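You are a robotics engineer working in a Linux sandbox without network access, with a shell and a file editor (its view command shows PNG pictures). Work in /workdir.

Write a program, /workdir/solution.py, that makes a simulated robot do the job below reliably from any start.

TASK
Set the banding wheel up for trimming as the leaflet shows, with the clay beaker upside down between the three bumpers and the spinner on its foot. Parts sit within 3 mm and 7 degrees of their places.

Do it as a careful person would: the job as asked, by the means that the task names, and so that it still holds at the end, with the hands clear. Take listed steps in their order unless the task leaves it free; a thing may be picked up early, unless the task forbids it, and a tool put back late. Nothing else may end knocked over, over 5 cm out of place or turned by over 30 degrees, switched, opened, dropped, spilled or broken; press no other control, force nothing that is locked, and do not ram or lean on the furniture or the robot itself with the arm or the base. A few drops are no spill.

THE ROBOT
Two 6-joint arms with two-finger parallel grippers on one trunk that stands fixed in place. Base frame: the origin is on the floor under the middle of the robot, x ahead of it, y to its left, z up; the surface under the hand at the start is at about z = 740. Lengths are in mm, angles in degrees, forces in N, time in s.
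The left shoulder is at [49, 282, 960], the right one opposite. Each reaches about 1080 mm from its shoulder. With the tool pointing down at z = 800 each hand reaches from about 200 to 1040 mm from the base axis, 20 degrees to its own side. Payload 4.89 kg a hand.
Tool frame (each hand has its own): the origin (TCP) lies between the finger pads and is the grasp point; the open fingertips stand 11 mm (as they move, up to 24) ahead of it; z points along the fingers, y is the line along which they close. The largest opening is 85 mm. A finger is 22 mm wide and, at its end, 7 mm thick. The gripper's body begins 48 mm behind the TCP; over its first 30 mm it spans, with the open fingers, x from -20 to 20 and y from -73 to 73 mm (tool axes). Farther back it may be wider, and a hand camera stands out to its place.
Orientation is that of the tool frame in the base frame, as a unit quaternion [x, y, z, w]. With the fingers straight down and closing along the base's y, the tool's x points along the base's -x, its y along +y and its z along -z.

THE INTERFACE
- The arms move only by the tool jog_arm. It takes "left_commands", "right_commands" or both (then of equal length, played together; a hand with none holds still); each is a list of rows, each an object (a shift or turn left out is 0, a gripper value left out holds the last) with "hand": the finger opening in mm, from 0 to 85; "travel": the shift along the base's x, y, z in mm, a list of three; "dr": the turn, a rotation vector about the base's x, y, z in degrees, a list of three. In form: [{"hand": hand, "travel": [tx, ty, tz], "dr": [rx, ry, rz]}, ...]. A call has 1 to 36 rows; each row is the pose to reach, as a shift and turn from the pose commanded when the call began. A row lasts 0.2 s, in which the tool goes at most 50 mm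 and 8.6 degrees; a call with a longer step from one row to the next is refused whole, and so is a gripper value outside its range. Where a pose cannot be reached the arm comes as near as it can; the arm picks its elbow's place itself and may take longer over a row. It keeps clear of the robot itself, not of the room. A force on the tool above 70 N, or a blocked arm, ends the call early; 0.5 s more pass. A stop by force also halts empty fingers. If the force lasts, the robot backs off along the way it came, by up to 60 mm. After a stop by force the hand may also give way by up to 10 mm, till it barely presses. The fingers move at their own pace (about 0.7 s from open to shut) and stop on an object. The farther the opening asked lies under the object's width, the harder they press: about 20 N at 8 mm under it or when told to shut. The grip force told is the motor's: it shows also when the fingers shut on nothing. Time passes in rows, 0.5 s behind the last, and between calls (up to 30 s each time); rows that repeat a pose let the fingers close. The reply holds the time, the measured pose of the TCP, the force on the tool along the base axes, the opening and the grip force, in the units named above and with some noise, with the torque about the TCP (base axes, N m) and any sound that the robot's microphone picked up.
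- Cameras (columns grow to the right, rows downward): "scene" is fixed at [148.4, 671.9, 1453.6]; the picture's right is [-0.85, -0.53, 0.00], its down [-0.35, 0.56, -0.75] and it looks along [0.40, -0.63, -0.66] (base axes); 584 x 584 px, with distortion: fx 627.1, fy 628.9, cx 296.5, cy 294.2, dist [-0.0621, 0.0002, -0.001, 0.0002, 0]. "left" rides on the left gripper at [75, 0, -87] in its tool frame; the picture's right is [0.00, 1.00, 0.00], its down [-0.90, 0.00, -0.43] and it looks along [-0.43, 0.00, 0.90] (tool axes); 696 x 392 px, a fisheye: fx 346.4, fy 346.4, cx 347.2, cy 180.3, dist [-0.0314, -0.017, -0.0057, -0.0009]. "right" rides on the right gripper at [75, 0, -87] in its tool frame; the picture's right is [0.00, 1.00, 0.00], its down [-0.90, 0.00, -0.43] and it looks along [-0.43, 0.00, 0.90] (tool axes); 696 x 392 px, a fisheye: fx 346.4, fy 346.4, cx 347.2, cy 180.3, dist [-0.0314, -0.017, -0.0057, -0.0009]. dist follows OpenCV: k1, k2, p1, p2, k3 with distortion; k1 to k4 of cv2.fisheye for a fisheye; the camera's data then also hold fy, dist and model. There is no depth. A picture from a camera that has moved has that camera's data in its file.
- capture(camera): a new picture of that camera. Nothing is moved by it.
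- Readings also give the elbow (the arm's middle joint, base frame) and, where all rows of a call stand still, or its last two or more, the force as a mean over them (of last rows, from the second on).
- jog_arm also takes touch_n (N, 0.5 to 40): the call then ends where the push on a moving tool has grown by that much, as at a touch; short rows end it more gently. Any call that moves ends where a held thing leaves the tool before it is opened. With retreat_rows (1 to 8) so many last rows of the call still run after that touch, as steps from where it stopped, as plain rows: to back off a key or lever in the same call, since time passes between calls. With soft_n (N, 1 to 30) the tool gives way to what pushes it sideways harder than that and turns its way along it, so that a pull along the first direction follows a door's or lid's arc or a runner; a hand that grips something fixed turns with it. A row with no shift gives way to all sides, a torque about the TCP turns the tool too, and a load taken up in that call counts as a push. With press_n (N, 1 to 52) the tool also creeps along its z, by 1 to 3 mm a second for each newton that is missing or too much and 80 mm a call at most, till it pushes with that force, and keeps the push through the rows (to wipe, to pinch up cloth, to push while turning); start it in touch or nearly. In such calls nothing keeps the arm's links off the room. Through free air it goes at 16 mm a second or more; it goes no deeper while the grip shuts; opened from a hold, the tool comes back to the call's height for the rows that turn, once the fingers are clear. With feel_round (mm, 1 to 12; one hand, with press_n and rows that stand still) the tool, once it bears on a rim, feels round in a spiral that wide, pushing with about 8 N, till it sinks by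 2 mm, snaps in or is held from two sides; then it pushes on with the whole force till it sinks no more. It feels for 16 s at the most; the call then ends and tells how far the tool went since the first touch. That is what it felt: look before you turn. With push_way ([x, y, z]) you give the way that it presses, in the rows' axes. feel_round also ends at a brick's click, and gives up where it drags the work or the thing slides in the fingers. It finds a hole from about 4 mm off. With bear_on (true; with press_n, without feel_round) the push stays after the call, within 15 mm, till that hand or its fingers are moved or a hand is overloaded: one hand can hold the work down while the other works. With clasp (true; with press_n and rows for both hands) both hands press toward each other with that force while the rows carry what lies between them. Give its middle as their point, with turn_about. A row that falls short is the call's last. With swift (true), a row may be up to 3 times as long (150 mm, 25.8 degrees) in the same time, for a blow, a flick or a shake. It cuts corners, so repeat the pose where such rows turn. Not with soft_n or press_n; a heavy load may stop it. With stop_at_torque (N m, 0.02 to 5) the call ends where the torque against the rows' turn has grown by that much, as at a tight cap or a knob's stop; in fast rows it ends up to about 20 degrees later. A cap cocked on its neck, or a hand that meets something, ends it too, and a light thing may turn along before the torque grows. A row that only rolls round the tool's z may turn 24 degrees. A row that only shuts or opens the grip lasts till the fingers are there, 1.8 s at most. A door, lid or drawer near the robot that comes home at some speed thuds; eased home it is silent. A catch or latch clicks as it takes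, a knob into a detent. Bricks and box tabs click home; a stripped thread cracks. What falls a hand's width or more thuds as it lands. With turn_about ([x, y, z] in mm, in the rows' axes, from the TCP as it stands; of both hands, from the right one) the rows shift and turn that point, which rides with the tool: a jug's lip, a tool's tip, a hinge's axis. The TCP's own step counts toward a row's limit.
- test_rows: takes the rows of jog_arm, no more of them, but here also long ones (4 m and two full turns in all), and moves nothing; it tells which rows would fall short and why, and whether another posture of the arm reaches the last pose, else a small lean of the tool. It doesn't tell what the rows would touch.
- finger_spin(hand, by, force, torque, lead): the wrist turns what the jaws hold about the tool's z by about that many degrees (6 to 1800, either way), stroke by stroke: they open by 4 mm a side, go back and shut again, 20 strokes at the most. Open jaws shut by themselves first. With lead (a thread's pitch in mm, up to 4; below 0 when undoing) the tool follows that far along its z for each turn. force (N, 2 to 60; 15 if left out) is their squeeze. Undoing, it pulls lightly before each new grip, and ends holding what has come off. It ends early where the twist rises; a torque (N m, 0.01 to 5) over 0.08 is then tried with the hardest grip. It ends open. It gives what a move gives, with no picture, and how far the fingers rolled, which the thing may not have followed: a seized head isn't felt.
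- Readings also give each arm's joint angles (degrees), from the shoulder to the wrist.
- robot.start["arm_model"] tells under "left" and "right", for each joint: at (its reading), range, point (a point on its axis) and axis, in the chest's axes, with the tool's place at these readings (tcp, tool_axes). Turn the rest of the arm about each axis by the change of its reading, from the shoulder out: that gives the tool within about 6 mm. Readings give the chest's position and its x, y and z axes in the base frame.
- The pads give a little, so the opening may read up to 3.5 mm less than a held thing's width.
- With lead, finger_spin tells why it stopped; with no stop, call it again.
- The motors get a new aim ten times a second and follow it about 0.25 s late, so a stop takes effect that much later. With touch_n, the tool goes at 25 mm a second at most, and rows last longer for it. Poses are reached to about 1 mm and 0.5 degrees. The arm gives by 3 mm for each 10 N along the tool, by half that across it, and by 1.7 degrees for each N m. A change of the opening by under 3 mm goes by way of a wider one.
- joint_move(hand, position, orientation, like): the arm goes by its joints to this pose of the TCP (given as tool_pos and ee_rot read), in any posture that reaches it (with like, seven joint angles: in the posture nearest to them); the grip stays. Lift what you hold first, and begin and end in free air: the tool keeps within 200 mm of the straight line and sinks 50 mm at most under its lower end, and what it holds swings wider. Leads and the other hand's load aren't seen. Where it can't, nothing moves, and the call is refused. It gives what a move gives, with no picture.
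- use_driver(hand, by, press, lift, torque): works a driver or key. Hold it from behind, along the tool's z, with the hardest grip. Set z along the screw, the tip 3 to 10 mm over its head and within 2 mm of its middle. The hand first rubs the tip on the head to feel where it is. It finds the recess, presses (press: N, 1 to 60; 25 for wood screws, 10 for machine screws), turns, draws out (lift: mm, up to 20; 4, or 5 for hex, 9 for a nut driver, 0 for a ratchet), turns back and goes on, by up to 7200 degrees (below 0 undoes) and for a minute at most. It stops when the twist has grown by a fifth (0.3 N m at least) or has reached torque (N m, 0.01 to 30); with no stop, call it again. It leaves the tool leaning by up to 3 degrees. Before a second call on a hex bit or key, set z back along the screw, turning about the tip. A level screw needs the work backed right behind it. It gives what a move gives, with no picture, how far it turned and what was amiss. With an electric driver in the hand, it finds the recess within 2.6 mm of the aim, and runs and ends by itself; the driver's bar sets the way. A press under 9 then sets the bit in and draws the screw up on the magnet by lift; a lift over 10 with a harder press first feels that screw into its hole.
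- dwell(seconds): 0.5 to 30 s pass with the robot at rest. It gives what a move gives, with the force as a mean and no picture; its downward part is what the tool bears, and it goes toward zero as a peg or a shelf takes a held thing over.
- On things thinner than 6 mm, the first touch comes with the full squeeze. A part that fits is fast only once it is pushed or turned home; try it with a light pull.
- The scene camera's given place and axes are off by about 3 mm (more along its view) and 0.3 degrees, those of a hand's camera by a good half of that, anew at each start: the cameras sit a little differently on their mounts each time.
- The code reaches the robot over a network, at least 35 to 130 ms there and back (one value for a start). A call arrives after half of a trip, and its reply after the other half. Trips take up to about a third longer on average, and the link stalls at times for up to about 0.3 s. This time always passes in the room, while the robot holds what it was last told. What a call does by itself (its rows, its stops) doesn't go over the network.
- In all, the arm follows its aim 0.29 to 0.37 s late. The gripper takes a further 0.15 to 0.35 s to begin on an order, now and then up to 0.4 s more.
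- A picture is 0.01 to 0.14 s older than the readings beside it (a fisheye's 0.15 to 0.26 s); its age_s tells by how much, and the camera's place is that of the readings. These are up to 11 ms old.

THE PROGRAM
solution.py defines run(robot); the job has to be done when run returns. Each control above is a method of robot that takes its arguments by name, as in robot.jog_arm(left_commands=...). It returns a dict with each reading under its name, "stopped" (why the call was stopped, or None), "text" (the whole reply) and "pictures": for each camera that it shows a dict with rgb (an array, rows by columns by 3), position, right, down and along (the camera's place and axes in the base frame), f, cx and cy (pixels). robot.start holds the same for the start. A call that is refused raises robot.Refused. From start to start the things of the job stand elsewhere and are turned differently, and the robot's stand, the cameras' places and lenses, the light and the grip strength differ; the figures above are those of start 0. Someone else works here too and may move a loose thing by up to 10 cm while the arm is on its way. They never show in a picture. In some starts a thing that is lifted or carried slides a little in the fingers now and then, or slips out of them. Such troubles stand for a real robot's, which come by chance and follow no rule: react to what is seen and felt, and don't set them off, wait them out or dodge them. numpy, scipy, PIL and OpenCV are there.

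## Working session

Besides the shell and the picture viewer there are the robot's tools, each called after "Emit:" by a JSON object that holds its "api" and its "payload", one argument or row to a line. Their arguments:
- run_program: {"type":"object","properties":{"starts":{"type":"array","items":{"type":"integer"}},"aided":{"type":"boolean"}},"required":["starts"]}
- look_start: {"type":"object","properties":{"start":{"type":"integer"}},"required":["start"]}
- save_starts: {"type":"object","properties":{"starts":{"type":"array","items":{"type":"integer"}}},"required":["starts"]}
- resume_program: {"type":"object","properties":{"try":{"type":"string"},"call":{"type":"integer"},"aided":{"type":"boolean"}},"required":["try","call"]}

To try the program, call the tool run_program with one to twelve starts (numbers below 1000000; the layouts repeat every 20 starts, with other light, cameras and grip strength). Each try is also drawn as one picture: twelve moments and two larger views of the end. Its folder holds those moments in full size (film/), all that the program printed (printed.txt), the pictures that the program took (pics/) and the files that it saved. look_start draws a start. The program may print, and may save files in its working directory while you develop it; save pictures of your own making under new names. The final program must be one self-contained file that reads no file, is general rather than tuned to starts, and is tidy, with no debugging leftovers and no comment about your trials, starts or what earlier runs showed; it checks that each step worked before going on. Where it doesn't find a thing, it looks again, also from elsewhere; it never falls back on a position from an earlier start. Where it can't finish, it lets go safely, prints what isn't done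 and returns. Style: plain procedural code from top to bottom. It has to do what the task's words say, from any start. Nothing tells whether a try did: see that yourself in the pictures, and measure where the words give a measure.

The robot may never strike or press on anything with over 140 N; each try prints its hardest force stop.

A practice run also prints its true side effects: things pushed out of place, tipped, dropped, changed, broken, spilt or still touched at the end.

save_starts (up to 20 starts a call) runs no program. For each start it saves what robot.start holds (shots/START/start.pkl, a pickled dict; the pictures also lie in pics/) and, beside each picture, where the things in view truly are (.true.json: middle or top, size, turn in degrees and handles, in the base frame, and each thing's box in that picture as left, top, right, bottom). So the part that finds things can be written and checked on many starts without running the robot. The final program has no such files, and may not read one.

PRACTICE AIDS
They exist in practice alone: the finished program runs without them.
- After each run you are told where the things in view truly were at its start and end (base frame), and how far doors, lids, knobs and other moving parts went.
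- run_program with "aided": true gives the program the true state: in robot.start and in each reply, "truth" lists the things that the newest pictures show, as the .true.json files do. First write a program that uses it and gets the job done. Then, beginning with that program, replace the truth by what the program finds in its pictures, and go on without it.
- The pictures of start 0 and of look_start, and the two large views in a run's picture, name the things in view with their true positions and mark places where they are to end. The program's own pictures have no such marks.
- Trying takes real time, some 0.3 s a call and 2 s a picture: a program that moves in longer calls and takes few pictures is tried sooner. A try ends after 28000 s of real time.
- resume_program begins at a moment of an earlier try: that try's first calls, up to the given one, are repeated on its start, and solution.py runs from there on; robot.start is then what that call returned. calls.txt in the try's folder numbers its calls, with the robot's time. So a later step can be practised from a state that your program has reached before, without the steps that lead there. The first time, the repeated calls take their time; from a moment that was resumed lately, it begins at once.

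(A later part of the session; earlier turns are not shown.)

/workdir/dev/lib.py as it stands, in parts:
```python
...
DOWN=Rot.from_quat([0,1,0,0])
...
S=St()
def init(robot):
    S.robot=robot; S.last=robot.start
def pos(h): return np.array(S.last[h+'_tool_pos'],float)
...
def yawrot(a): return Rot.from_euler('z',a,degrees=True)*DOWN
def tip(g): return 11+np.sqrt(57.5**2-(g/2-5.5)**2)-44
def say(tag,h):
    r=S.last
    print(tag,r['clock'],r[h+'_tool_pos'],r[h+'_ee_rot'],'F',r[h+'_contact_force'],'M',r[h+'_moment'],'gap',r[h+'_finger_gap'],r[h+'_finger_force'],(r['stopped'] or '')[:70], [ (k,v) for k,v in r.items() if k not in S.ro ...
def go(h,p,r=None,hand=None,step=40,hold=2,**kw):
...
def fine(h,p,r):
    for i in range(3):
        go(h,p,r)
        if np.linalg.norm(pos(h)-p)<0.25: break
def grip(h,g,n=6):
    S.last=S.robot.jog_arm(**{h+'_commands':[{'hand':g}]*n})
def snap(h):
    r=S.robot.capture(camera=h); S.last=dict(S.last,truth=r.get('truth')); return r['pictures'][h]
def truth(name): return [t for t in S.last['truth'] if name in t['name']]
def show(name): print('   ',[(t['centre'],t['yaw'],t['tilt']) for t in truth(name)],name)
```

View /tmp/a.png

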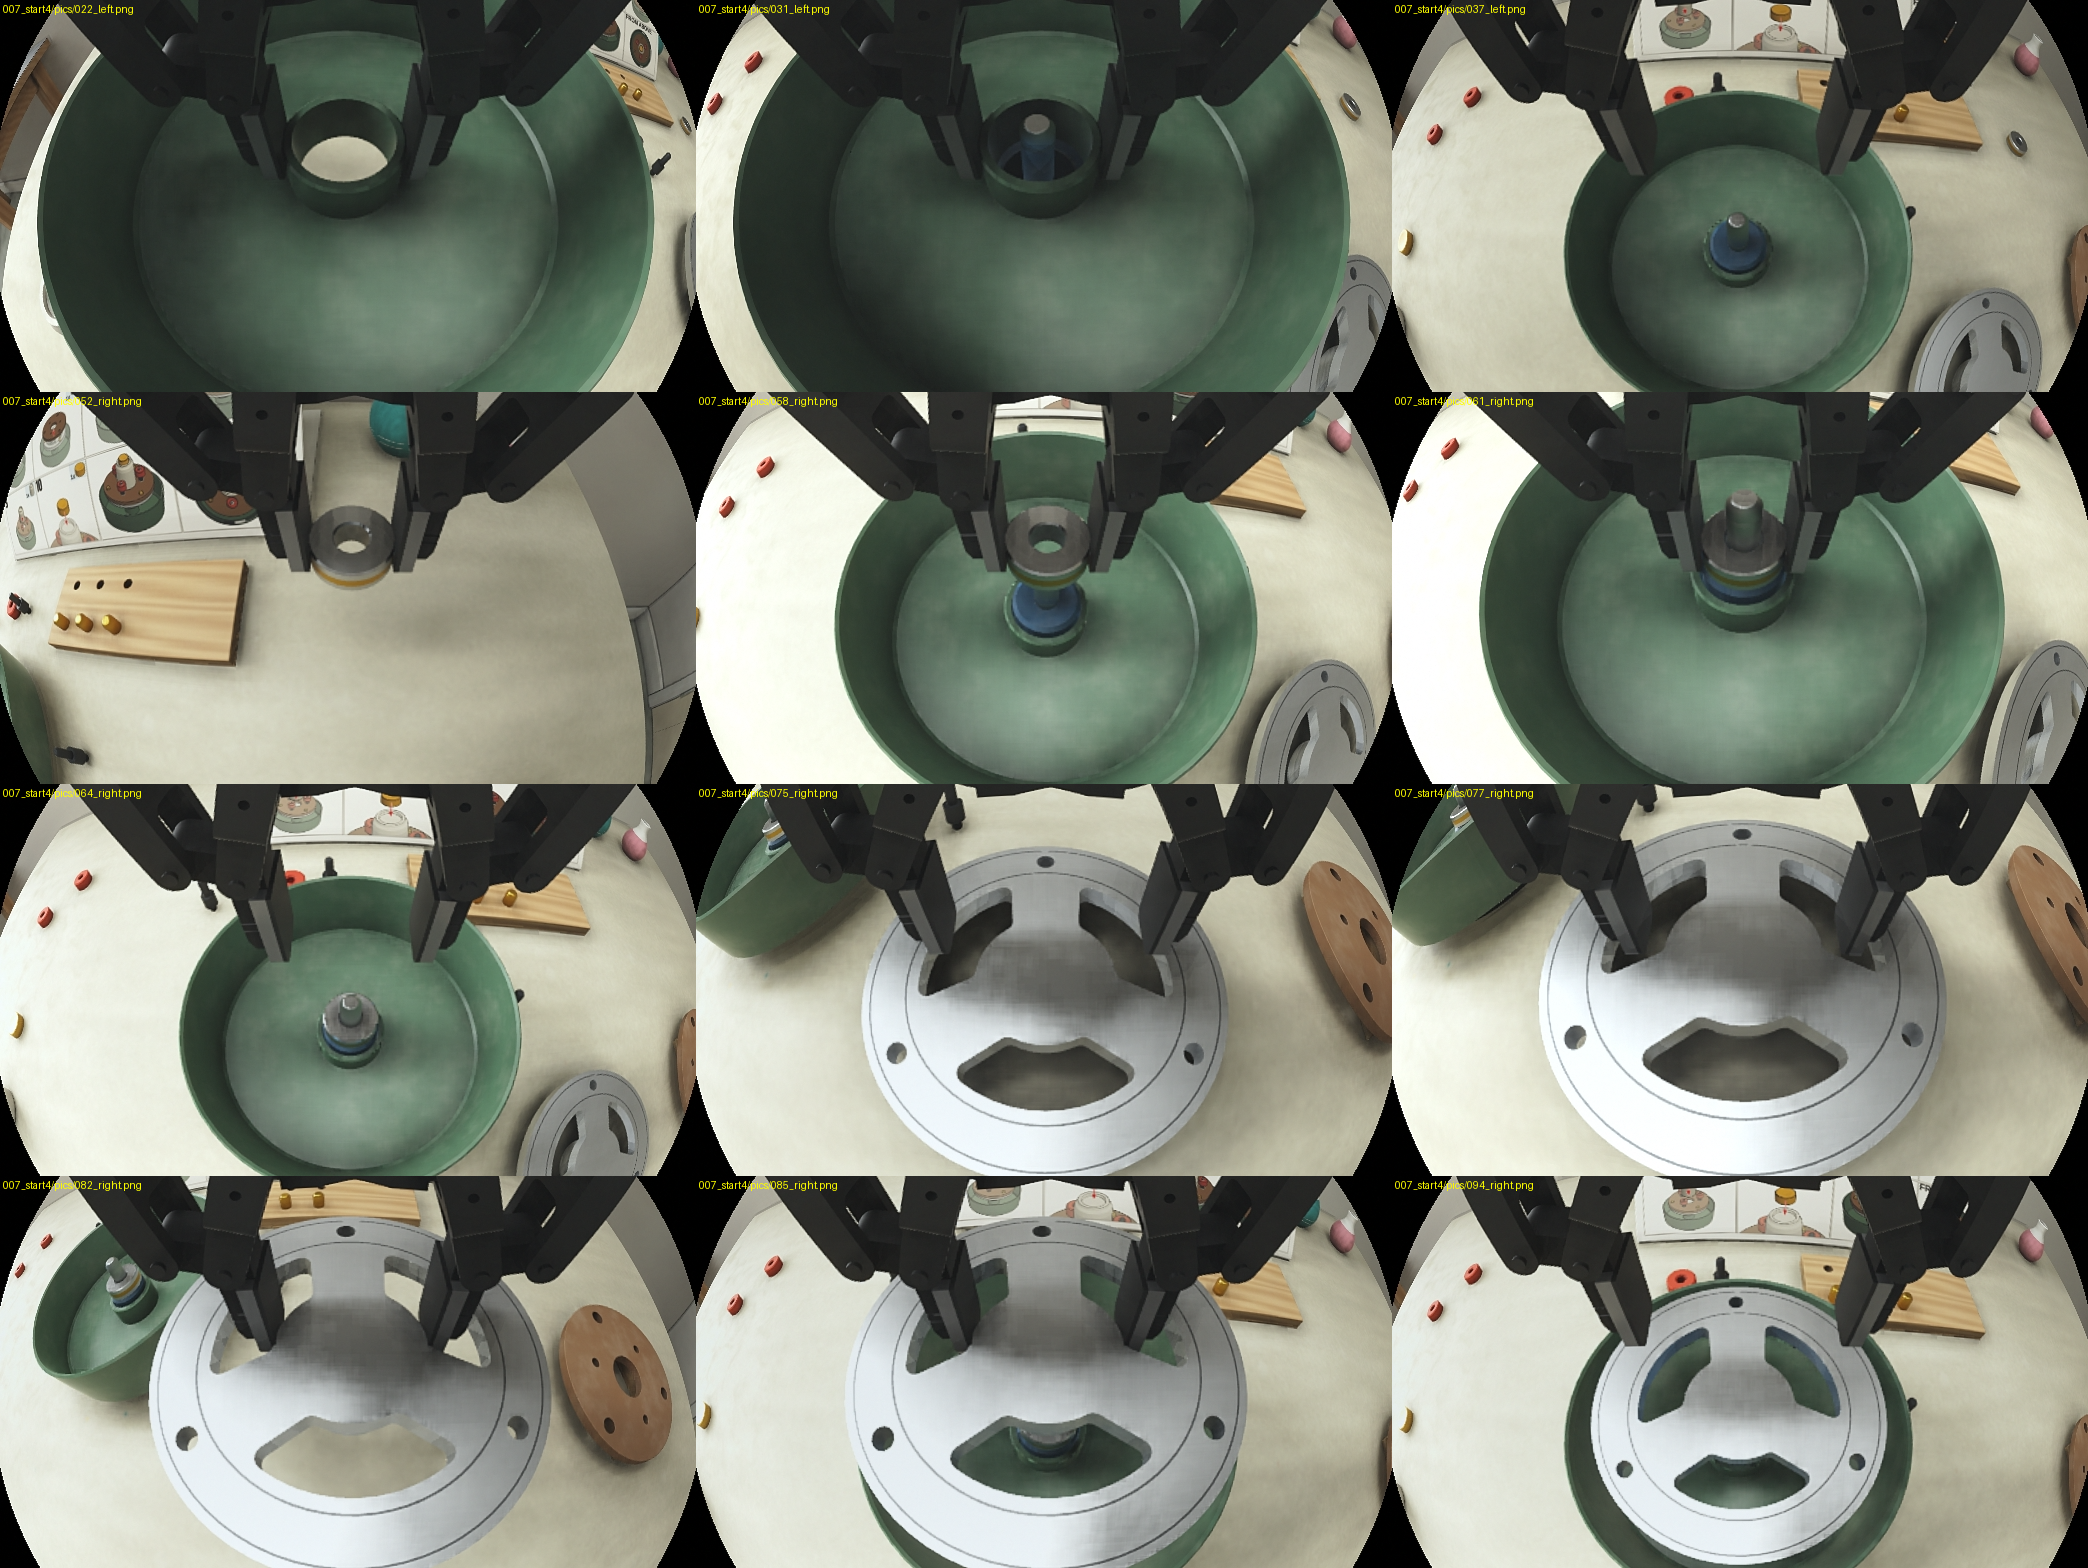

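```bash
cd /workdir; cat dev/lib.py > solution.py; cat >> solution.py <<'E'
def U(a): return np.array([np.cos(np.radians(a)),np.sin(np.radians(a)),0])
def at(p,z): return np.array([p[0],p[1],z],float)
def near(name,p): return min(truth(name),key=lambda t:np.linalg.norm(np.array(t['centre'][:2])-p[:2]))
def loose(name,s): return [np.array(t['centre']) for t in truth(name) if np.linalg.norm(np.array(t['centre'][:2])-s[:2])>90]
def small(h,name,zg,op,target,zin,zover=900):
    s=np.array(truth('stand')[0]['centre'])
    b=loose(name,s)[0]
    go(h,at(b,880),DOWN,hand=op); snap(h)
    b=np.array(near(name,b)['centre'])
    go(h,at(b,zg+25),DOWN); fine(h,at(b,zg),DOWN); grip(h,0); say('grip '+name,h)
    go(h,at(b,zover),step=25); snap(h)
    t=target()
    go(h,at(t,zover),step=30); snap(h)
    t=target()
    fine(h,at(t,zin+16),DOWN); snap(h)
    go(h,at(t,zin-4),step=2,touch_n=5); say('down (want %.1f)'%zin,h); snap(h); show(name)
    grip(h,op); go(h,at(t,zover+20)); snap(h); show(name); show('head')
def run(robot):
    init(robot)
    h='right'
    snap(h)
    s=np.array(truth('stand')[0]['centre'])
    for k in range(3):
        def target():
            t=truth('head')[0]; return np.array(t['centre'])+62.5*U(t['yaw']+90+120*k)
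        small(h,'pin',755+3+24.5,28,target,834+3+24.5)
    t=truth('bat ')[0] if 0 else truth('wheel bat')[0]; b=np.array(t['centre'])
    go(h,at(b,900),DOWN,hand=76); snap(h)
    t=truth('wheel bat')[0]; b=np.array(t['centre'])
    # outer holes of the bat at yaw+90
    a=-90
    R=yawrot(0); p=b+47.7*U(a)
    go(h,at(p,800),R); fine(h,at(p,778.5),R); grip(h,0); say('grip bat',h); snap(h)
    go(h,at(p,900),step=20); say('lift',h); snap(h); show('wheel bat')
    d=(truth('head')[0]['yaw']-truth('wheel bat')[0]['yaw']+60)%120-60
    R=yawrot(d); p=s+47.7*U(a+d)
    go(h,at(p,900),R,step=25); snap(h); show('wheel bat')
    p=p-(np.array(truth('wheel bat')[0]['centre'])-s)
    fine(h,at(p,876),R); snap(h); show('wheel bat'); show('head')
    go(h,at(p,850),step=2,touch_n=6); say('down (want 854.5)',h); snap(h); show('wheel bat')
    grip(h,74); go(h,at(p,930)); snap(h); show('wheel bat'); show('head')
    for k in range(3):
        def target():
            t=truth('wheel bat')[0]; return np.array(t['centre'])+43*U(t['yaw']+30+120*k)
        small(h,'post',740+12+24.5,30,target,844+3+24.5,930)
    go(h,[520,-450,1000],DOWN)
    h='left'
    for k in range(3):
        def target():
            t=truth('wheel bat')[0]; return np.array(t['centre'])+43*U(t['yaw']+30+120*k)
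        small(h,'bumper',740+3+23.8,44,target,858+3+23.8+6,930)
    small(h,'beaker',740+40+20,72,lambda: s,844+40+20,980)
    small(h,'spinner',740+6+23.5,46,lambda: s,906+6+23.5,980)
    robot.capture(camera='scene')
E
tail -3 runs/007_start4/calls.txt
```

```text
76 106.5 s jog_arm
77 106.6 s capture
78 106.7 s capture
```

Emit:
{"api": "resume_program", "payload": {
  "try": "runs/007_start4",
  "call": 76,
  "aided": true
}}

```text
start 4: the program ran to its end; ended at 432 s after 242 calls; force stops 2, the hardest at 86 N; side effects: none; picture: runs/008_start4/film.png
truly, at the start (base frame, mm): wheel stand middle [690.0, -48.0, 781.0], turned -43.0 degrees; splash pan middle [633.0, 180.0, 768.0], turned -96.0 degrees; thrust bearing middle [823.0, -386.0, 746.0], turned -85.0 degrees; banding wheel head middle [579.0, -238.0, 756.0], turned -89.0 degrees; wheel bat middle [625.0, -483.0, 763.0], turned -75.0 degrees; bat pin middle [827.0, -132.0, 758.0], turned -90.0 degrees; centring post middle [827.0, 86.0, 761.0], turned 111.0 degrees; rubber bumper middle [847.0, 8.0, 748.0], turned -90.0 degrees; bat pin middle [827.0, -167.0, 758.0], turned -90.0 degrees; centring post middle [845.0, -30.0, 761.0], turned -74.0 degrees; rubber bumper middle [905.0, 320.0, 748.0], turned -15.0 degrees; bat pin middle [827.0, -202.0, 758.0], turned -90.0 degrees; centring post middle [716.0, -172.0, 761.0], turned -125.0 degrees; rubber bumper middle [850.0, 380.0, 748.0], turned -107.0 degrees; clay beaker middle [578.0, 365.0, 773.0], turned -102.0 degrees; trimming spinner middle [689.0, 359.0, 747.0], turned -62.0 degrees
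truly, at the end (base frame, mm): splash pan middle [689.0, -47.0, 788.0], turned -94.0 degrees; banding wheel head middle [690.0, -48.0, 818.0], turned -85.0 degrees; wheel bat middle [690.0, -47.0, 839.0], turned -85.0 degrees; bat pin middle [753.0, -42.0, 837.0], turned -87.0 degrees; centring post middle [715.0, -83.0, 856.0], turned 111.0 degrees; rubber bumper middle [715.0, -83.0, 866.0], turned -91.0 degrees; centring post middle [708.0, -8.0, 856.0], turned -73.0 degrees; rubber bumper middle [708.0, -8.0, 866.0], turned -15.0 degrees; bat pin middle [663.0, -105.0, 837.0], turned -88.0 degrees; centring post middle [527.0, -58.0, 747.0], turned 89.0 degrees; rubber bumper middle [647.0, -52.0, 852.0], turned -104.0 degrees; clay beaker middle [691.0, -48.0, 877.0], turned -102.0 degrees; trimming spinner middle [690.0, -48.0, 913.0], turned -61.0 degrees; bat rest middle [625.0, -483.0, 749.0], turned -75.0 degrees; parts board middle [847.0, -207.0, 747.0], turned -90.0 degrees; leaflet middle [1012.0, -143.0, 873.0], turned -90.0 degrees
, 380.0, 748.0], -107.0, 0)] bumper
    [([715.0, -82.0, 866.0], -90.0, 0), ([905.0, 320.0, 748.0], -15.0, 0), ([850.0, 380.0, 748.0], -107.0, 0)] bumper
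    [([690.0, -48.0, 818.0], -85.0, 0)] head
grip bumper 327.4 [905.1, 319.8, 766.7] [0.0, 1.0, 0.0, 0.0] F [0.0, -0.5, -0.5] M [0.01, 0.0, -0.04] gap 26.6 31.4  [('stops so far', '2, the hardest at 86 N')]
down (want 890.8) 340.8 [707.7, -7.5, 886.8] [0.0, 1.0, 0.0, 0.0] F [-0.2, -0.2, 0.7] M [0.0, 0.01, 0.02] gap 26.6 32.3  [('stops so far', '2, the hardest at 86 N')]
    [([715.0, -82.0, 866.0], -90.0, 0), ([707.0, -8.0, 868.0], -15.0, 0), ([850.0, 380.0, 748.0], -107.0, 0)] bumper
    [([715.0, -82.0, 866.0], -90.0, 0), ([708.0, -8.0, 866.0], -15.0, 0), ([850.0, 380.0, 748.0], -107.0, 0)] bumper
    [([690.0, -48.0, 818.0], -85.0, 0)] head
grip bumper 355.8 [850.3, 380.0, 767.2] [0.0, 1.0, 0.0, 0.0] F [0.4, -0.9, 0.0] M [-0.01, -0.01, -0.05] gap 27.3 31.8  [('stops so far', '2, the hardest at 86 N')]
down (want 890.8) 369.9 [647.1, -51.7, 887.1] [0.0, 1.0, 0.0, 0.0] F [-0.2, 0.4, 1.1] M [-0.02, -0.01, 0.03] gap 27.3 31.9  [('stops so far', '2, the hardest at 86 N')]
    [([715.0, -82.0, 866.0], -90.0, 0), ([708.0, -8.0, 866.0], -15.0, 0), ([647.0, -52.0, 868.0], -106.0, 0)] bumper
    [([715.0, -82.0, 866.0], -90.0, 0), ([708.0, -8.0, 866.0], -15.0, 0), ([647.0, -52.0, 852.0], -104.0, 0)] bumper
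    [([690.0, -48.0, 818.0], -85.0, 0)] head
grip beaker 384.9 [577.2, 365.5, 799.7] [0.0, 1.0, 0.0, 0.0] F [0.7, -0.1, 0.2] M [-0.02, 0.04, 0.0] gap 54.9 31.7  [('stops so far', '2, the hardest at 86 N')]
down (want 904.0) 399.0 [690.4, -48.1, 903.9] [0.0, 1.0, 0.0, 0.0] F [-0.7, -0.1, 0.6] M [0.0, -0.02, 0.05] gap 54.9 32.1 stopped in row 13 (left hand): the force on the tool changed by as muc [('stops so far', '2, the hardest at 86 N')]
    [([691.0, -48.0, 877.0], -102.0, 0)] beaker
    [([691.0, -48.0, 877.0], -102.0, 0)] beaker
    [([690.0, -48.0, 818.0], -85.0, 0)] head
grip spinner 414.2 [688.6, 358.6, 770.0] [0.0, 1.0, 0.0, 0.0] F [0.2, -0.2, -0.5] M [-0.02, 0.04, 0.03] gap 30.5 31.7  [('stops so far', '2, the hardest at 86 N')]
down (want 935.5) 427.9 [690.1, -48.2, 935.8] [0.0, 1.0, 0.0, 0.0] F [-0.3, -0.5, 0.7] M [0.0, 0.0, -0.02] gap 30.5 32.1 stopped in row 12 (left hand): the force on the tool changed by as muc [('stops so far', '2, the hardest at 86 N')]
    [([690.0, -48.0, 913.0], -61.0, 0)] spinner
    [([690.0, -48.0, 913.0], -61.0, 0)] spinner
    [([690.0, -48.0, 818.0], -85.0, 0)] head
```

```bash
cd /workdir; cut -c1-175 $(ls -d runs/* | tail -1)/printed.txt
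```

```text
grip pin 116.3 [827.3, -132.3, 782.5] [0.0, 1.0, 0.0, -0.004] F [0.6, -0.5, 0.2] M [-0.03, 0.0, -0.02] gap 12.0 31.6  []
down (want 861.5) 127.4 [753.5, -44.9, 859.4] [0.001, 1.0, 0.001, -0.001] F [3.1, 0.5, 3.2] M [0.04, -0.06, -0.02] gap 12.0 31.9  []
    [([753.0, -45.0, 836.0], -90.0, 0), ([827.0, -167.0, 758.0], -90.0, 0), ([827.0, -202.0, 758.0], -90.0, 0), ([689.0, 359.0, 747.0], -62.0, 0)] pin
    [([752.0, -45.0, 837.0], -90.0, 0), ([827.0, -167.0, 758.0], -90.0, 0), ([827.0, -202.0, 758.0], -90.0, 0), ([689.0, 359.0, 747.0], -62.0, 0)] pin
    [([690.0, -48.0, 818.0], -87.0, 0)] head
grip pin 141.2 [826.1, -167.1, 782.6] [0.001, 1.0, 0.002, 0.003] F [-0.2, -0.2, 0.4] M [-0.03, -0.02, 0.01] gap 12.1 31.8  []
down (want 861.5) 152.4 [656.4, 5.4, 868.4] [0.001, 1.0, -0.004, 0.001] F [-0.4, -0.6, -0.1] M [0.01, -0.05, 0.01] gap 12.1 32.0 stopped in row 9 (right hand): the force on th
    [([752.0, -43.0, 839.0], -90.0, 3), ([657.0, 5.0, 844.0], -90.0, 1), ([827.0, -202.0, 758.0], -90.0, 0), ([689.0, 359.0, 747.0], -62.0, 0)] pin
    [([753.0, -45.0, 837.0], -90.0, 0), ([670.0, -7.0, 770.0], -167.0, 90), ([827.0, -202.0, 758.0], -90.0, 0), ([689.0, 359.0, 747.0], -62.0, 0)] pin
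    [([690.0, -48.0, 818.0], -87.0, 0)] head
grip pin 165.4 [826.8, -202.1, 782.4] [0.0, 1.0, 0.0, 0.0] F [0.0, -0.5, 0.1] M [-0.01, 0.0, -0.04] gap 12.0 31.5  []
down (want 861.5) 177.4 [661.0, -104.4, 859.9] [0.0, 1.0, 0.0, 0.0] F [0.3, -0.5, 2.0] M [-0.04, -0.01, -0.01] gap 12.0 31.8 stopped in row 13 (right hand): the force on the t
    [([752.0, -46.0, 839.0], -90.0, 2), ([670.0, -7.0, 770.0], -167.0, 90), ([661.0, -104.0, 836.0], -90.0, 0), ([689.0, 359.0, 747.0], -62.0, 0)] pin
    [([753.0, -45.0, 837.0], -90.0, 0), ([670.0, -7.0, 770.0], -167.0, 90), ([661.0, -104.0, 837.0], -90.0, 0), ([689.0, 359.0, 747.0], -62.0, 0)] pin
    [([690.0, -48.0, 818.0], -87.0, 0)] head
grip bat 192.4 [625.4, -531.4, 778.5] [-0.003, 1.0, 0.003, -0.002] F [-0.6, -0.2, -0.1] M [-0.01, 0.0, 0.0] gap 59.5 31.6  []
lift 195.0 [625.9, -529.8, 899.6] [-0.003, 1.0, 0.002, -0.002] F [0.1, -0.3, -1.6] M [-0.07, 0.01, 0.03] gap 59.5 31.5  []
    [([627.0, -481.0, 884.0], -76.0, 0)] wheel bat
    [([691.0, -47.0, 885.0], -87.0, 0)] wheel bat
    [([690.0, -48.0, 860.0], -88.0, 0)] wheel bat
    [([690.0, -48.0, 818.0], -87.0, 0)] head
down (want 854.5) 207.0 [679.3, -95.9, 854.5] [0.095, 0.995, 0.004, -0.001] F [-0.5, -1.2, 0.7] M [-0.04, 0.07, 0.0] gap 59.5 31.3 stopped in row 14 (right hand): the force on
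    [([690.0, -49.0, 839.0], -87.0, 0)] wheel bat
    [([690.0, -49.0, 839.0], -87.0, 0)] wheel bat
    [([690.0, -48.0, 818.0], -87.0, 0)] head
grip post 221.1 [827.0, 86.0, 776.8] [0.0, 1.0, 0.002, -0.001] F [0.1, 0.3, 0.5] M [0.01, -0.02, 0.0] gap 13.5 31.5  []
down (want 871.5) 232.5 [713.6, -85.1, 871.6] [-0.001, 1.0, 0.0, 0.004] F [0.1, 0.1, 1.3] M [0.02, 0.04, 0.0] gap 13.5 31.7 stopped in row 12 (right hand): the force on the to
    [([714.0, -85.0, 856.0], 111.0, 0), ([845.0, -30.0, 761.0], -74.0, 0), ([716.0, -172.0, 761.0], -125.0, 0)] post
    [([714.0, -85.0, 856.0], 110.0, 0), ([845.0, -30.0, 761.0], -74.0, 0), ([716.0, -172.0, 761.0], -125.0, 0)] post
    [([690.0, -48.0, 818.0], -87.0, 0)] head
grip post 246.1 [844.7, -29.6, 776.3] [0.0, 1.0, -0.003, -0.003] F [-1.1, 1.1, 0.0] M [0.01, 0.01, 0.05] gap 13.6 31.8  []
down (want 871.5) 257.8 [710.0, -9.7, 871.2] [0.0, 1.0, -0.002, 0.002] F [-0.5, -0.6, 1.6] M [0.02, -0.01, 0.01] gap 13.6 31.9 stopped in row 12 (right hand): the force on the
    [([714.0, -85.0, 857.0], 110.0, 0), ([710.0, -10.0, 856.0], -74.0, 1), ([716.0, -172.0, 761.0], -125.0, 0)] post
    [([714.0, -85.0, 856.0], 111.0, 0), ([710.0, -10.0, 856.0], -74.0, 0), ([716.0, -172.0, 761.0], -125.0, 0)] post
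    [([690.0, -48.0, 818.0], -87.0, 0)] head
grip post 271.8 [724.0, -177.2, 795.2] [0.004, 1.0, 0.009, 0.007] F [-0.1, -1.0, -0.7] M [0.0, -0.01, -0.02] gap 7.9 31.9  [('stops so far', '2, the hardest at 86 N')]
down (want 871.5) 281.7 [645.9, -50.6, 889.1] [0.0, 1.0, -0.001, -0.001] F [-0.2, -1.0, 3.0] M [-0.02, 0.04, -0.02] gap 7.9 32.2 stopped in row 3 (right hand): the force on th
    [([711.0, -83.0, 858.0], 112.0, 3), ([706.0, -9.0, 858.0], -73.0, 3), ([637.0, -51.0, 864.0], -130.0, 3)] post
    [([714.0, -83.0, 856.0], 112.0, 0), ([708.0, -8.0, 856.0], -73.0, 0), ([527.0, -58.0, 747.0], 89.0, 90)] post
    [([690.0, -48.0, 818.0], -85.0, 0)] head
grip bumper 301.2 [848.1, 7.8, 767.8] [0.0, 1.0, 0.0, 0.0] F [0.3, 0.0, 0.4] M [-0.03, 0.0, -0.02] gap 28.1 31.8  [('stops so far', '2, the hardest at 86 N')]
down (want 890.8) 313.0 [715.4, -81.9, 887.0] [0.0, 1.0, 0.0, 0.0] F [0.2, -0.2, -0.2] M [0.03, -0.02, 0.03] gap 28.1 31.6  [('stops so far', '2, the hardest at 86 N')]
    [([715.0, -82.0, 867.0], -90.0, 0), ([905.0, 320.0, 748.0], -15.0, 0), ([850.0, 380.0, 748.0], -107.0, 0)] bumper
    [([715.0, -82.0, 866.0], -90.0, 0), ([905.0, 320.0, 748.0], -15.0, 0), ([850.0, 380.0, 748.0], -107.0, 0)] bumper
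    [([690.0, -48.0, 818.0], -85.0, 0)] head
grip bumper 327.4 [905.1, 319.8, 766.7] [0.0, 1.0, 0.0, 0.0] F [0.0, -0.5, -0.5] M [0.01, 0.0, -0.04] gap 26.6 31.4  [('stops so far', '2, the hardest at 86 N')]
down (want 890.8) 340.8 [707.7, -7.5, 886.8] [0.0, 1.0, 0.0, 0.0] F [-0.2, -0.2, 0.7] M [0.0, 0.01, 0.02] gap 26.6 32.3  [('stops so far', '2, the hardest at 86 N')]
    [([715.0, -82.0, 866.0], -90.0, 0), ([707.0, -8.0, 868.0], -15.0, 0), ([850.0, 380.0, 748.0], -107.0, 0)] bumper
    [([715.0, -82.0, 866.0], -90.0, 0), ([708.0, -8.0, 866.0], -15.0, 0), ([850.0, 380.0, 748.0], -107.0, 0)] bumper
    [([690.0, -48.0, 818.0], -85.0, 0)] head
grip bumper 355.8 [850.3, 380.0, 767.2] [0.0, 1.0, 0.0, 0.0] F [0.4, -0.9, 0.0] M [-0.01, -0.01, -0.05] gap 27.3 31.8  [('stops so far', '2, the hardest at 86 N')]
down (want 890.8) 369.9 [647.1, -51.7, 887.1] [0.0, 1.0, 0.0, 0.0] F [-0.2, 0.4, 1.1] M [-0.02, -0.01, 0.03] gap 27.3 31.9  [('stops so far', '2, the hardest at 86 N')]
    [([715.0, -82.0, 866.0], -90.0, 0), ([708.0, -8.0, 866.0], -15.0, 0), ([647.0, -52.0, 868.0], -106.0, 0)] bumper
    [([715.0, -82.0, 866.0], -90.0, 0), ([708.0, -8.0, 866.0], -15.0, 0), ([647.0, -52.0, 852.0], -104.0, 0)] bumper
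    [([690.0, -48.0, 818.0], -85.0, 0)] head
grip beaker 384.9 [577.2, 365.5, 799.7] [0.0, 1.0, 0.0, 0.0] F [0.7, -0.1, 0.2] M [-0.02, 0.04, 0.0] gap 54.9 31.7  [('stops so far', '2, the hardest at 86 N')]
down (want 904.0) 399.0 [690.4, -48.1, 903.9] [0.0, 1.0, 0.0, 0.0] F [-0.7, -0.1, 0.6] M [0.0, -0.02, 0.05] gap 54.9 32.1 stopped in row 13 (left hand): the force on the tool 
    [([691.0, -48.0, 877.0], -102.0, 0)] beaker
    [([691.0, -48.0, 877.0], -102.0, 0)] beaker
    [([690.0, -48.0, 818.0], -85.0, 0)] head
grip spinner 414.2 [688.6, 358.6, 770.0] [0.0, 1.0, 0.0, 0.0] F [0.2, -0.2, -0.5] M [-0.02, 0.04, 0.03] gap 30.5 31.7  [('stops so far', '2, the hardest at 86 N')]
down (want 935.5) 427.9 [690.1, -48.2, 935.8] [0.0, 1.0, 0.0, 0.0] F [-0.3, -0.5, 0.7] M [0.0, 0.0, -0.02] gap 30.5 32.1 stopped in row 12 (left hand): the force on the tool c
    [([690.0, -48.0, 913.0], -61.0, 0)] spinner
    [([690.0, -48.0, 913.0], -61.0, 0)] spinner
    [([690.0, -48.0, 818.0], -85.0, 0)] head
```

```bash
cd /workdir
cat >> dev/lib.py <<'E'
import json
LOG=[]
def look_pose(cam,target,yaw=0):
    al=np.array(target,float)-cam; al/=np.linalg.norm(al)
    rt=Rot.from_euler('z',yaw,degrees=True).apply([0,1,0]); rt=rt-al*(rt@al); rt/=np.linalg.norm(rt)
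    dn=np.cross(al,rt)
    Ct=np.array([[0,1,0],[-0.903,0,-0.43],[-0.43,0,0.903]]).T
    R=Rot.from_matrix(np.array([rt,dn,al]).T@Ct.T)
    return np.array(cam,float)-R.apply([75,0,-87]),R
def shot(h,tag):
    p=snap(h)
    LOG.append(dict(tag=tag,hand=h,pos=S.last[h+'_tool_pos'],quat=S.last[h+'_ee_rot'],gap=S.last[h+'_finger_gap'],truth=S.last.get('truth'),joints=S.last[h+'_joint angles']))
    json.dump(LOG,open('log.json','w'))
def U(a): return np.array([np.cos(np.radians(a)),np.sin(np.radians(a)),0])
def at(p,z): return np.array([p[0],p[1],z],float)
E
cat dev/lib.py > solution.py; cat >> solution.py <<'E'
PARK={'left':[430,520,1050],'right':[430,-560,1050]}
def run(robot):
    init(robot); t0=time.time()
    go('left',PARK['left'],DOWN,step=48)
    for h,ys in (('right',(-450,-180)),('left',(340,80))):
        for x,y in ((400,ys[0]),(680,ys[0]),(680,ys[1]),(400,ys[1])):
            p,R=look_pose(np.array([x,y,1140.]),[x+60,y,740])
            go(h,p,R,step=48,hold=3); shot(h,'survey')
        s=np.array(truth('stand')[0]['centre'])
        for yaw,back,z in ((0,-20,960),(0,110,900),(80,60,930),(-80,60,930)):
            p,R=look_pose(at(s-back*U(yaw),z),at(s+15*U(yaw),760),yaw)
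            if p[2]<865: 
                p[2]=865
            go(h,p,R,step=48,hold=3); shot(h,'calib')
        go(h,at(s,900),DOWN,step=48)
        todo=[t for t in S.last['truth'] if (t['centre'][1]>30)==(h=='left') and t['name'] in ('thrust bearing','bat pin','centring post','rubber bumper','clay beaker','trimming spinner','wheel bat','banding wheel head','splash pan')]
        while todo:
            t=min(todo,key=lambda t:np.linalg.norm(np.array(t['centre'])-pos(h))); todo.remove(t)
            g={'thrust bearing':50,'bat pin':30,'centring post':32,'rubber bumper':46,'trimming spinner':48,'clay beaker':76,'wheel bat':76,'banding wheel head':64,'splash pan':62}[t['name']]
            go(h,at(t['centre'],865),DOWN,hand=g,step=48,hold=4); shot(h,'hover '+t['name'])
        go(h,at(pos(h),950),step=48,hold=0,hand=85)
        go(h,PARK[h],DOWN,step=48)
    print(time.time()-t0)
E
```

```text
(no output)
```

Emit:
{"api": "run_program", "payload": {
  "starts": [7,8,5,2],
  "aided": true
}}

```text
start 7: the program ran to its end; ended at 97 s after 67 calls; force stops 0; side effects: none; picture: runs/009_start7/film.png
truly, at the start (base frame, mm): wheel stand middle [594.0, -52.0, 781.0], turned -4.0 degrees; splash pan middle [605.0, 171.0, 768.0], turned 99.0 degrees; thrust bearing middle [805.0, -157.0, 756.0], turned 145.0 degrees; banding wheel head middle [583.0, -253.0, 756.0], turned 0.0 degrees; wheel bat middle [571.0, -478.0, 763.0], turned -88.0 degrees; bat pin middle [740.0, -180.0, 758.0], turned -90.0 degrees; centring post middle [792.0, -78.0, 761.0], turned -24.0 degrees; rubber bumper middle [762.0, 135.0, 748.0], turned 3.0 degrees; bat pin middle [709.0, -43.0, 752.0], turned -14.0 degrees; centring post middle [784.0, 31.0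, 761.0], turned 95.0 degrees; rubber bumper middle [819.0, 347.0, 748.0], turned -63.0 degrees; bat pin middle [740.0, -250.0, 758.0], turned -90.0 degrees; centring post middle [847.0, -297.0, 761.0], turned 58.0 degrees; rubber bumper middle [730.0, 384.0, 748.0], turned -117.0 degrees; clay beaker middle [542.0, 348.0, 773.0], turned -79.0 degrees; trimming spinner middle [657.0, 337.0, 747.0], turned -179.0 degrees
truly, at the end (base frame, mm): wheel stand middle [594.0, -52.0, 781.0], turned -4.0 degrees; splash pan middle [605.0, 171.0, 768.0], turned 99.0 degrees; thrust bearing middle [805.0, -157.0, 756.0], turned 145.0 degrees; banding wheel head middle [583.0, -253.0, 756.0], turned 0.0 degrees; wheel bat middle [571.0, -478.0, 763.0], turned -88.0 degrees; bat pin middle [740.0, -180.0, 758.0], turned -90.0 degrees; centring post middle [792.0, -78.0, 761.0], turned -24.0 degrees; rubber bumper middle [762.0, 135.0, 748.0], turned 3.0 degrees; bat pin middle [709.0, -43.0, 752.0], turned -14.0 degrees; centring post middle [784.0, 31.0, 761.0], turned 95.0 degrees; rubber bumper middle [819.0, 347.0, 748.0], turned -63.0 degrees; bat pin middle [740.0, -250.0, 758.0], turned -90.0 degrees; rubber bumper middle [730.0, 384.0, 748.0], turned -117.0 degrees; clay beaker middle [542.0, 348.0, 773.0], turned -79.0 degrees; trimming spinner middle [657.0, 337.0, 747.0], turned -179.0 degrees; bat rest middle [571.0, -478.0, 749.0], turned -88.0 degrees
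140.05315566062927

start 8: the program ran to its end; ended at 99 s after 67 calls; force stops 0; side effects: none; picture: runs/009_start8/film.png
truly, at the start (base frame, mm): wheel stand middle [406.0, -13.0, 781.0], turned 4.0 degrees; splash pan middle [549.0, 203.0, 768.0], turned -92.0 degrees; thrust bearing middle [749.0, -405.0, 746.0], turned -122.0 degrees; banding wheel head middle [452.0, -211.0, 756.0], turned -180.0 degrees; wheel bat middle [484.0, -414.0, 763.0], turned -89.0 degrees; bat pin middle [582.0, -113.0, 758.0], turned -81.0 degrees; centring post middle [693.0, 101.0, 761.0], turned 28.0 degrees; rubber bumper middle [742.0, -112.0, 748.0], turned 31.0 degrees; bat pin middle [642.0, -26.0, 752.0], turned -3.0 degrees; centring post middle [654.0, 34.0, 761.0], turned 132.0 degrees; rubber bumper middle [746.0, 315.0, 748.0], turned -25.0 degrees; bat pin middle [593.0, -182.0, 758.0], turned -81.0 degrees; centring post middle [520.0, -100.0, 761.0], turned -23.0 degrees; rubber bumper middle [617.0, 423.0, 748.0], turned -80.0 degrees; clay beaker middle [513.0, 401.0, 773.0], turned -111.0 degrees; trimming spinner middle [586.0, 350.0, 747.0], turned -64.0 degrees
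truly, at the end (base frame, mm): wheel stand middle [406.0, -13.0, 781.0], turned 4.0 degrees; splash pan middle [549.0, 203.0, 768.0], turned -92.0 degrees; thrust bearing middle [749.0, -405.0, 746.0], turned -122.0 degrees; banding wheel head middle [452.0, -211.0, 756.0], turned -180.0 degrees; wheel bat middle [484.0, -414.0, 763.0], turned -89.0 degrees; bat pin middle [582.0, -113.0, 758.0], turned -81.0 degrees; centring post middle [693.0, 101.0, 761.0], turned 28.0 degrees; rubber bumper middle [742.0, -112.0, 748.0], turned 31.0 degrees; bat pin middle [642.0, -26.0, 752.0], turned -3.0 degrees; centring post middle [654.0, 34.0, 761.0], turned 132.0 degrees; rubber bumper middle [746.0, 315.0, 748.0], turned -25.0 degrees; bat pin middle [593.0, -182.0, 758.0], turned -81.0 degrees; centring post middle [520.0, -100.0, 761.0], turned -23.0 degrees; rubber bumper middle [617.0, 423.0, 748.0], turned -80.0 degrees; clay beaker middle [513.0, 401.0, 773.0], turned -111.0 degrees; trimming spinner middle [586.0, 350.0, 747.0], turned -64.0 degrees
140.69358825683594

start 5: the program ran to its end; ended at 104 s after 69 calls; force stops 0; side effects: none; picture: runs/009_start5/film.png
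truly, at the start (base frame, mm): wheel stand middle [750.0, 0.0, 781.0], turned 87.0 degrees; splash pan middle [389.0, 160.0, 768.0], turned -164.0 degrees; thrust bearing middle [674.0, -193.0, 746.0], turned 175.0 degrees; banding wheel head middle [468.0, -236.0, 756.0], turned 101.0 degrees; wheel bat middle [529.0, -467.0, 763.0], turned -85.0 degrees; bat pin middle [745.0, -157.0, 758.0], turned -90.0 degrees; centring post middle [537.0, -64.0, 761.0], turned 60.0 degrees; rubber bumper middle [701.0, 126.0, 748.0], turned -117.0 degrees; bat pin middle [746.0, -192.0, 758.0], turned -90.0 degrees; centring post middle [796.0, -363.0, 747.0], turned 173.0 degrees; rubber bumper middle [688.0, 291.0, 748.0], turned 113.0 degrees; bat pin middle [746.0, -227.0, 758.0], turned -90.0 degrees; centring post middle [634.0, 73.0, 761.0], turned 155.0 degrees; rubber bumper middle [741.0, 328.0, 748.0], turned -89.0 degrees; clay beaker middle [537.0, 366.0, 773.0], turned -80.0 degrees; trimming spinner middle [620.0, 342.0, 747.0], turned -58.0 degrees
truly, at the end (base frame, mm): wheel stand middle [750.0, 0.0, 781.0], turned 87.0 degrees; splash pan middle [389.0, 160.0, 768.0], turned -164.0 degrees; thrust bearing middle [674.0, -193.0, 746.0], turned 175.0 degrees; banding wheel head middle [468.0, -236.0, 756.0], turned 101.0 degrees; wheel bat middle [529.0, -467.0, 763.0], turned -85.0 degrees; bat pin middle [745.0, -157.0, 758.0], turned -90.0 degrees; centring post middle [537.0, -64.0, 761.0], turned 60.0 degrees; rubber bumper middle [701.0, 126.0, 748.0], turned -117.0 degrees; bat pin middle [746.0, -192.0, 758.0], turned -90.0 degrees; centring post middle [796.0, -363.0, 747.0], turned 173.0 degrees; rubber bumper middle [688.0, 291.0, 748.0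], turned 113.0 degrees; bat pin middle [746.0, -227.0, 758.0], turned -90.0 degrees; centring post middle [634.0, 73.0, 761.0], turned 155.0 degrees; rubber bumper middle [741.0, 328.0, 748.0], turned -89.0 degrees; clay beaker middle [537.0, 366.0, 773.0], turned -80.0 degrees; trimming spinner middle [620.0, 342.0, 747.0], turned -58.0 degrees
144.4950132369995

start 2: the program ran to its end; ended at 99 s after 69 calls; force stops 0; side effects: none; picture: runs/009_start2/film.png
truly, at the start (base frame, mm): wheel stand middle [420.0, 11.0, 781.0], turned -90.0 degrees; splash pan middle [527.0, 218.0, 768.0], turned -88.0 degrees; thrust bearing middle [711.0, -215.0, 746.0], turned 60.0 degrees; banding wheel head middle [433.0, -174.0, 756.0], turned -18.0 degrees; wheel bat middle [559.0, -413.0, 763.0], turned -107.0 degrees; bat pin middle [635.0, 32.0, 752.0], turned 25.0 degrees; centring post middle [770.0, -295.0, 761.0], turned -118.0 degrees; rubber bumper middle [679.0, 72.0, 748.0], turned -20.0 degrees; bat pin middle [589.0, -56.0, 746.0], turned -159.0 degrees; centring post middle [667.0, 144.0, 761.0], turned 165.0 degrees; rubber bumper middle [751.0, 253.0, 748.0], turned -94.0 degrees; bat pin middle [619.0, -178.0, 758.0], turned -73.0 degrees; centring post middle [770.0, -134.0, 761.0], turned -1.0 degrees; rubber bumper middle [761.0, 428.0, 748.0], turned -84.0 degrees; clay beaker middle [475.0, 405.0, 773.0], turned -99.0 degrees; trimming spinner middle [667.0, 333.0, 747.0], turned -93.0 degrees
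truly, at the end (base frame, mm): wheel stand middle [420.0, 11.0, 781.0], turned -90.0 degrees; splash pan middle [527.0, 218.0, 768.0], turned -88.0 degrees; thrust bearing middle [711.0, -215.0, 746.0], turned 60.0 degrees; banding wheel head middle [433.0, -174.0, 756.0], turned -18.0 degrees; wheel bat middle [559.0, -413.0, 763.0], turned -107.0 degrees; bat pin middle [635.0, 32.0, 752.0], turned 25.0 degrees; centring post middle [770.0, -295.0, 761.0], turned -118.0 degrees; rubber bumper middle [679.0, 72.0, 748.0], turned -20.0 degrees; bat pin middle [589.0, -56.0, 746.0], turned -159.0 degrees; centring post middle [667.0, 144.0, 761.0], turned 165.0 degrees; rubber bumper middle [751.0, 253.0, 748.0], turned -94.0 degrees; bat pin middle [619.0, -178.0, 758.0], turned -73.0 degrees; centring post middle [770.0, -134.0, 761.0], turned -1.0 degrees; rubber bumper middle [761.0, 428.0, 748.0], turned -84.0 degrees; clay beaker middle [475.0, 405.0, 773.0], turned -99.0 degrees; trimming spinner middle [667.0, 333.0, 747.0], turned -93.0 degrees
143.048077583313
```

```bash
cd /workdir; ls runs; ls runs/$(ls runs | tail -1)
```

```text
002_start4
003_start4
004_start4
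005_start2
006_start4
007_start4
008_start4
009_start2
009_start5
009_start7
009_start8
calls.txt
film
film.png
log.json
pics
printed.txt
solution.py
```

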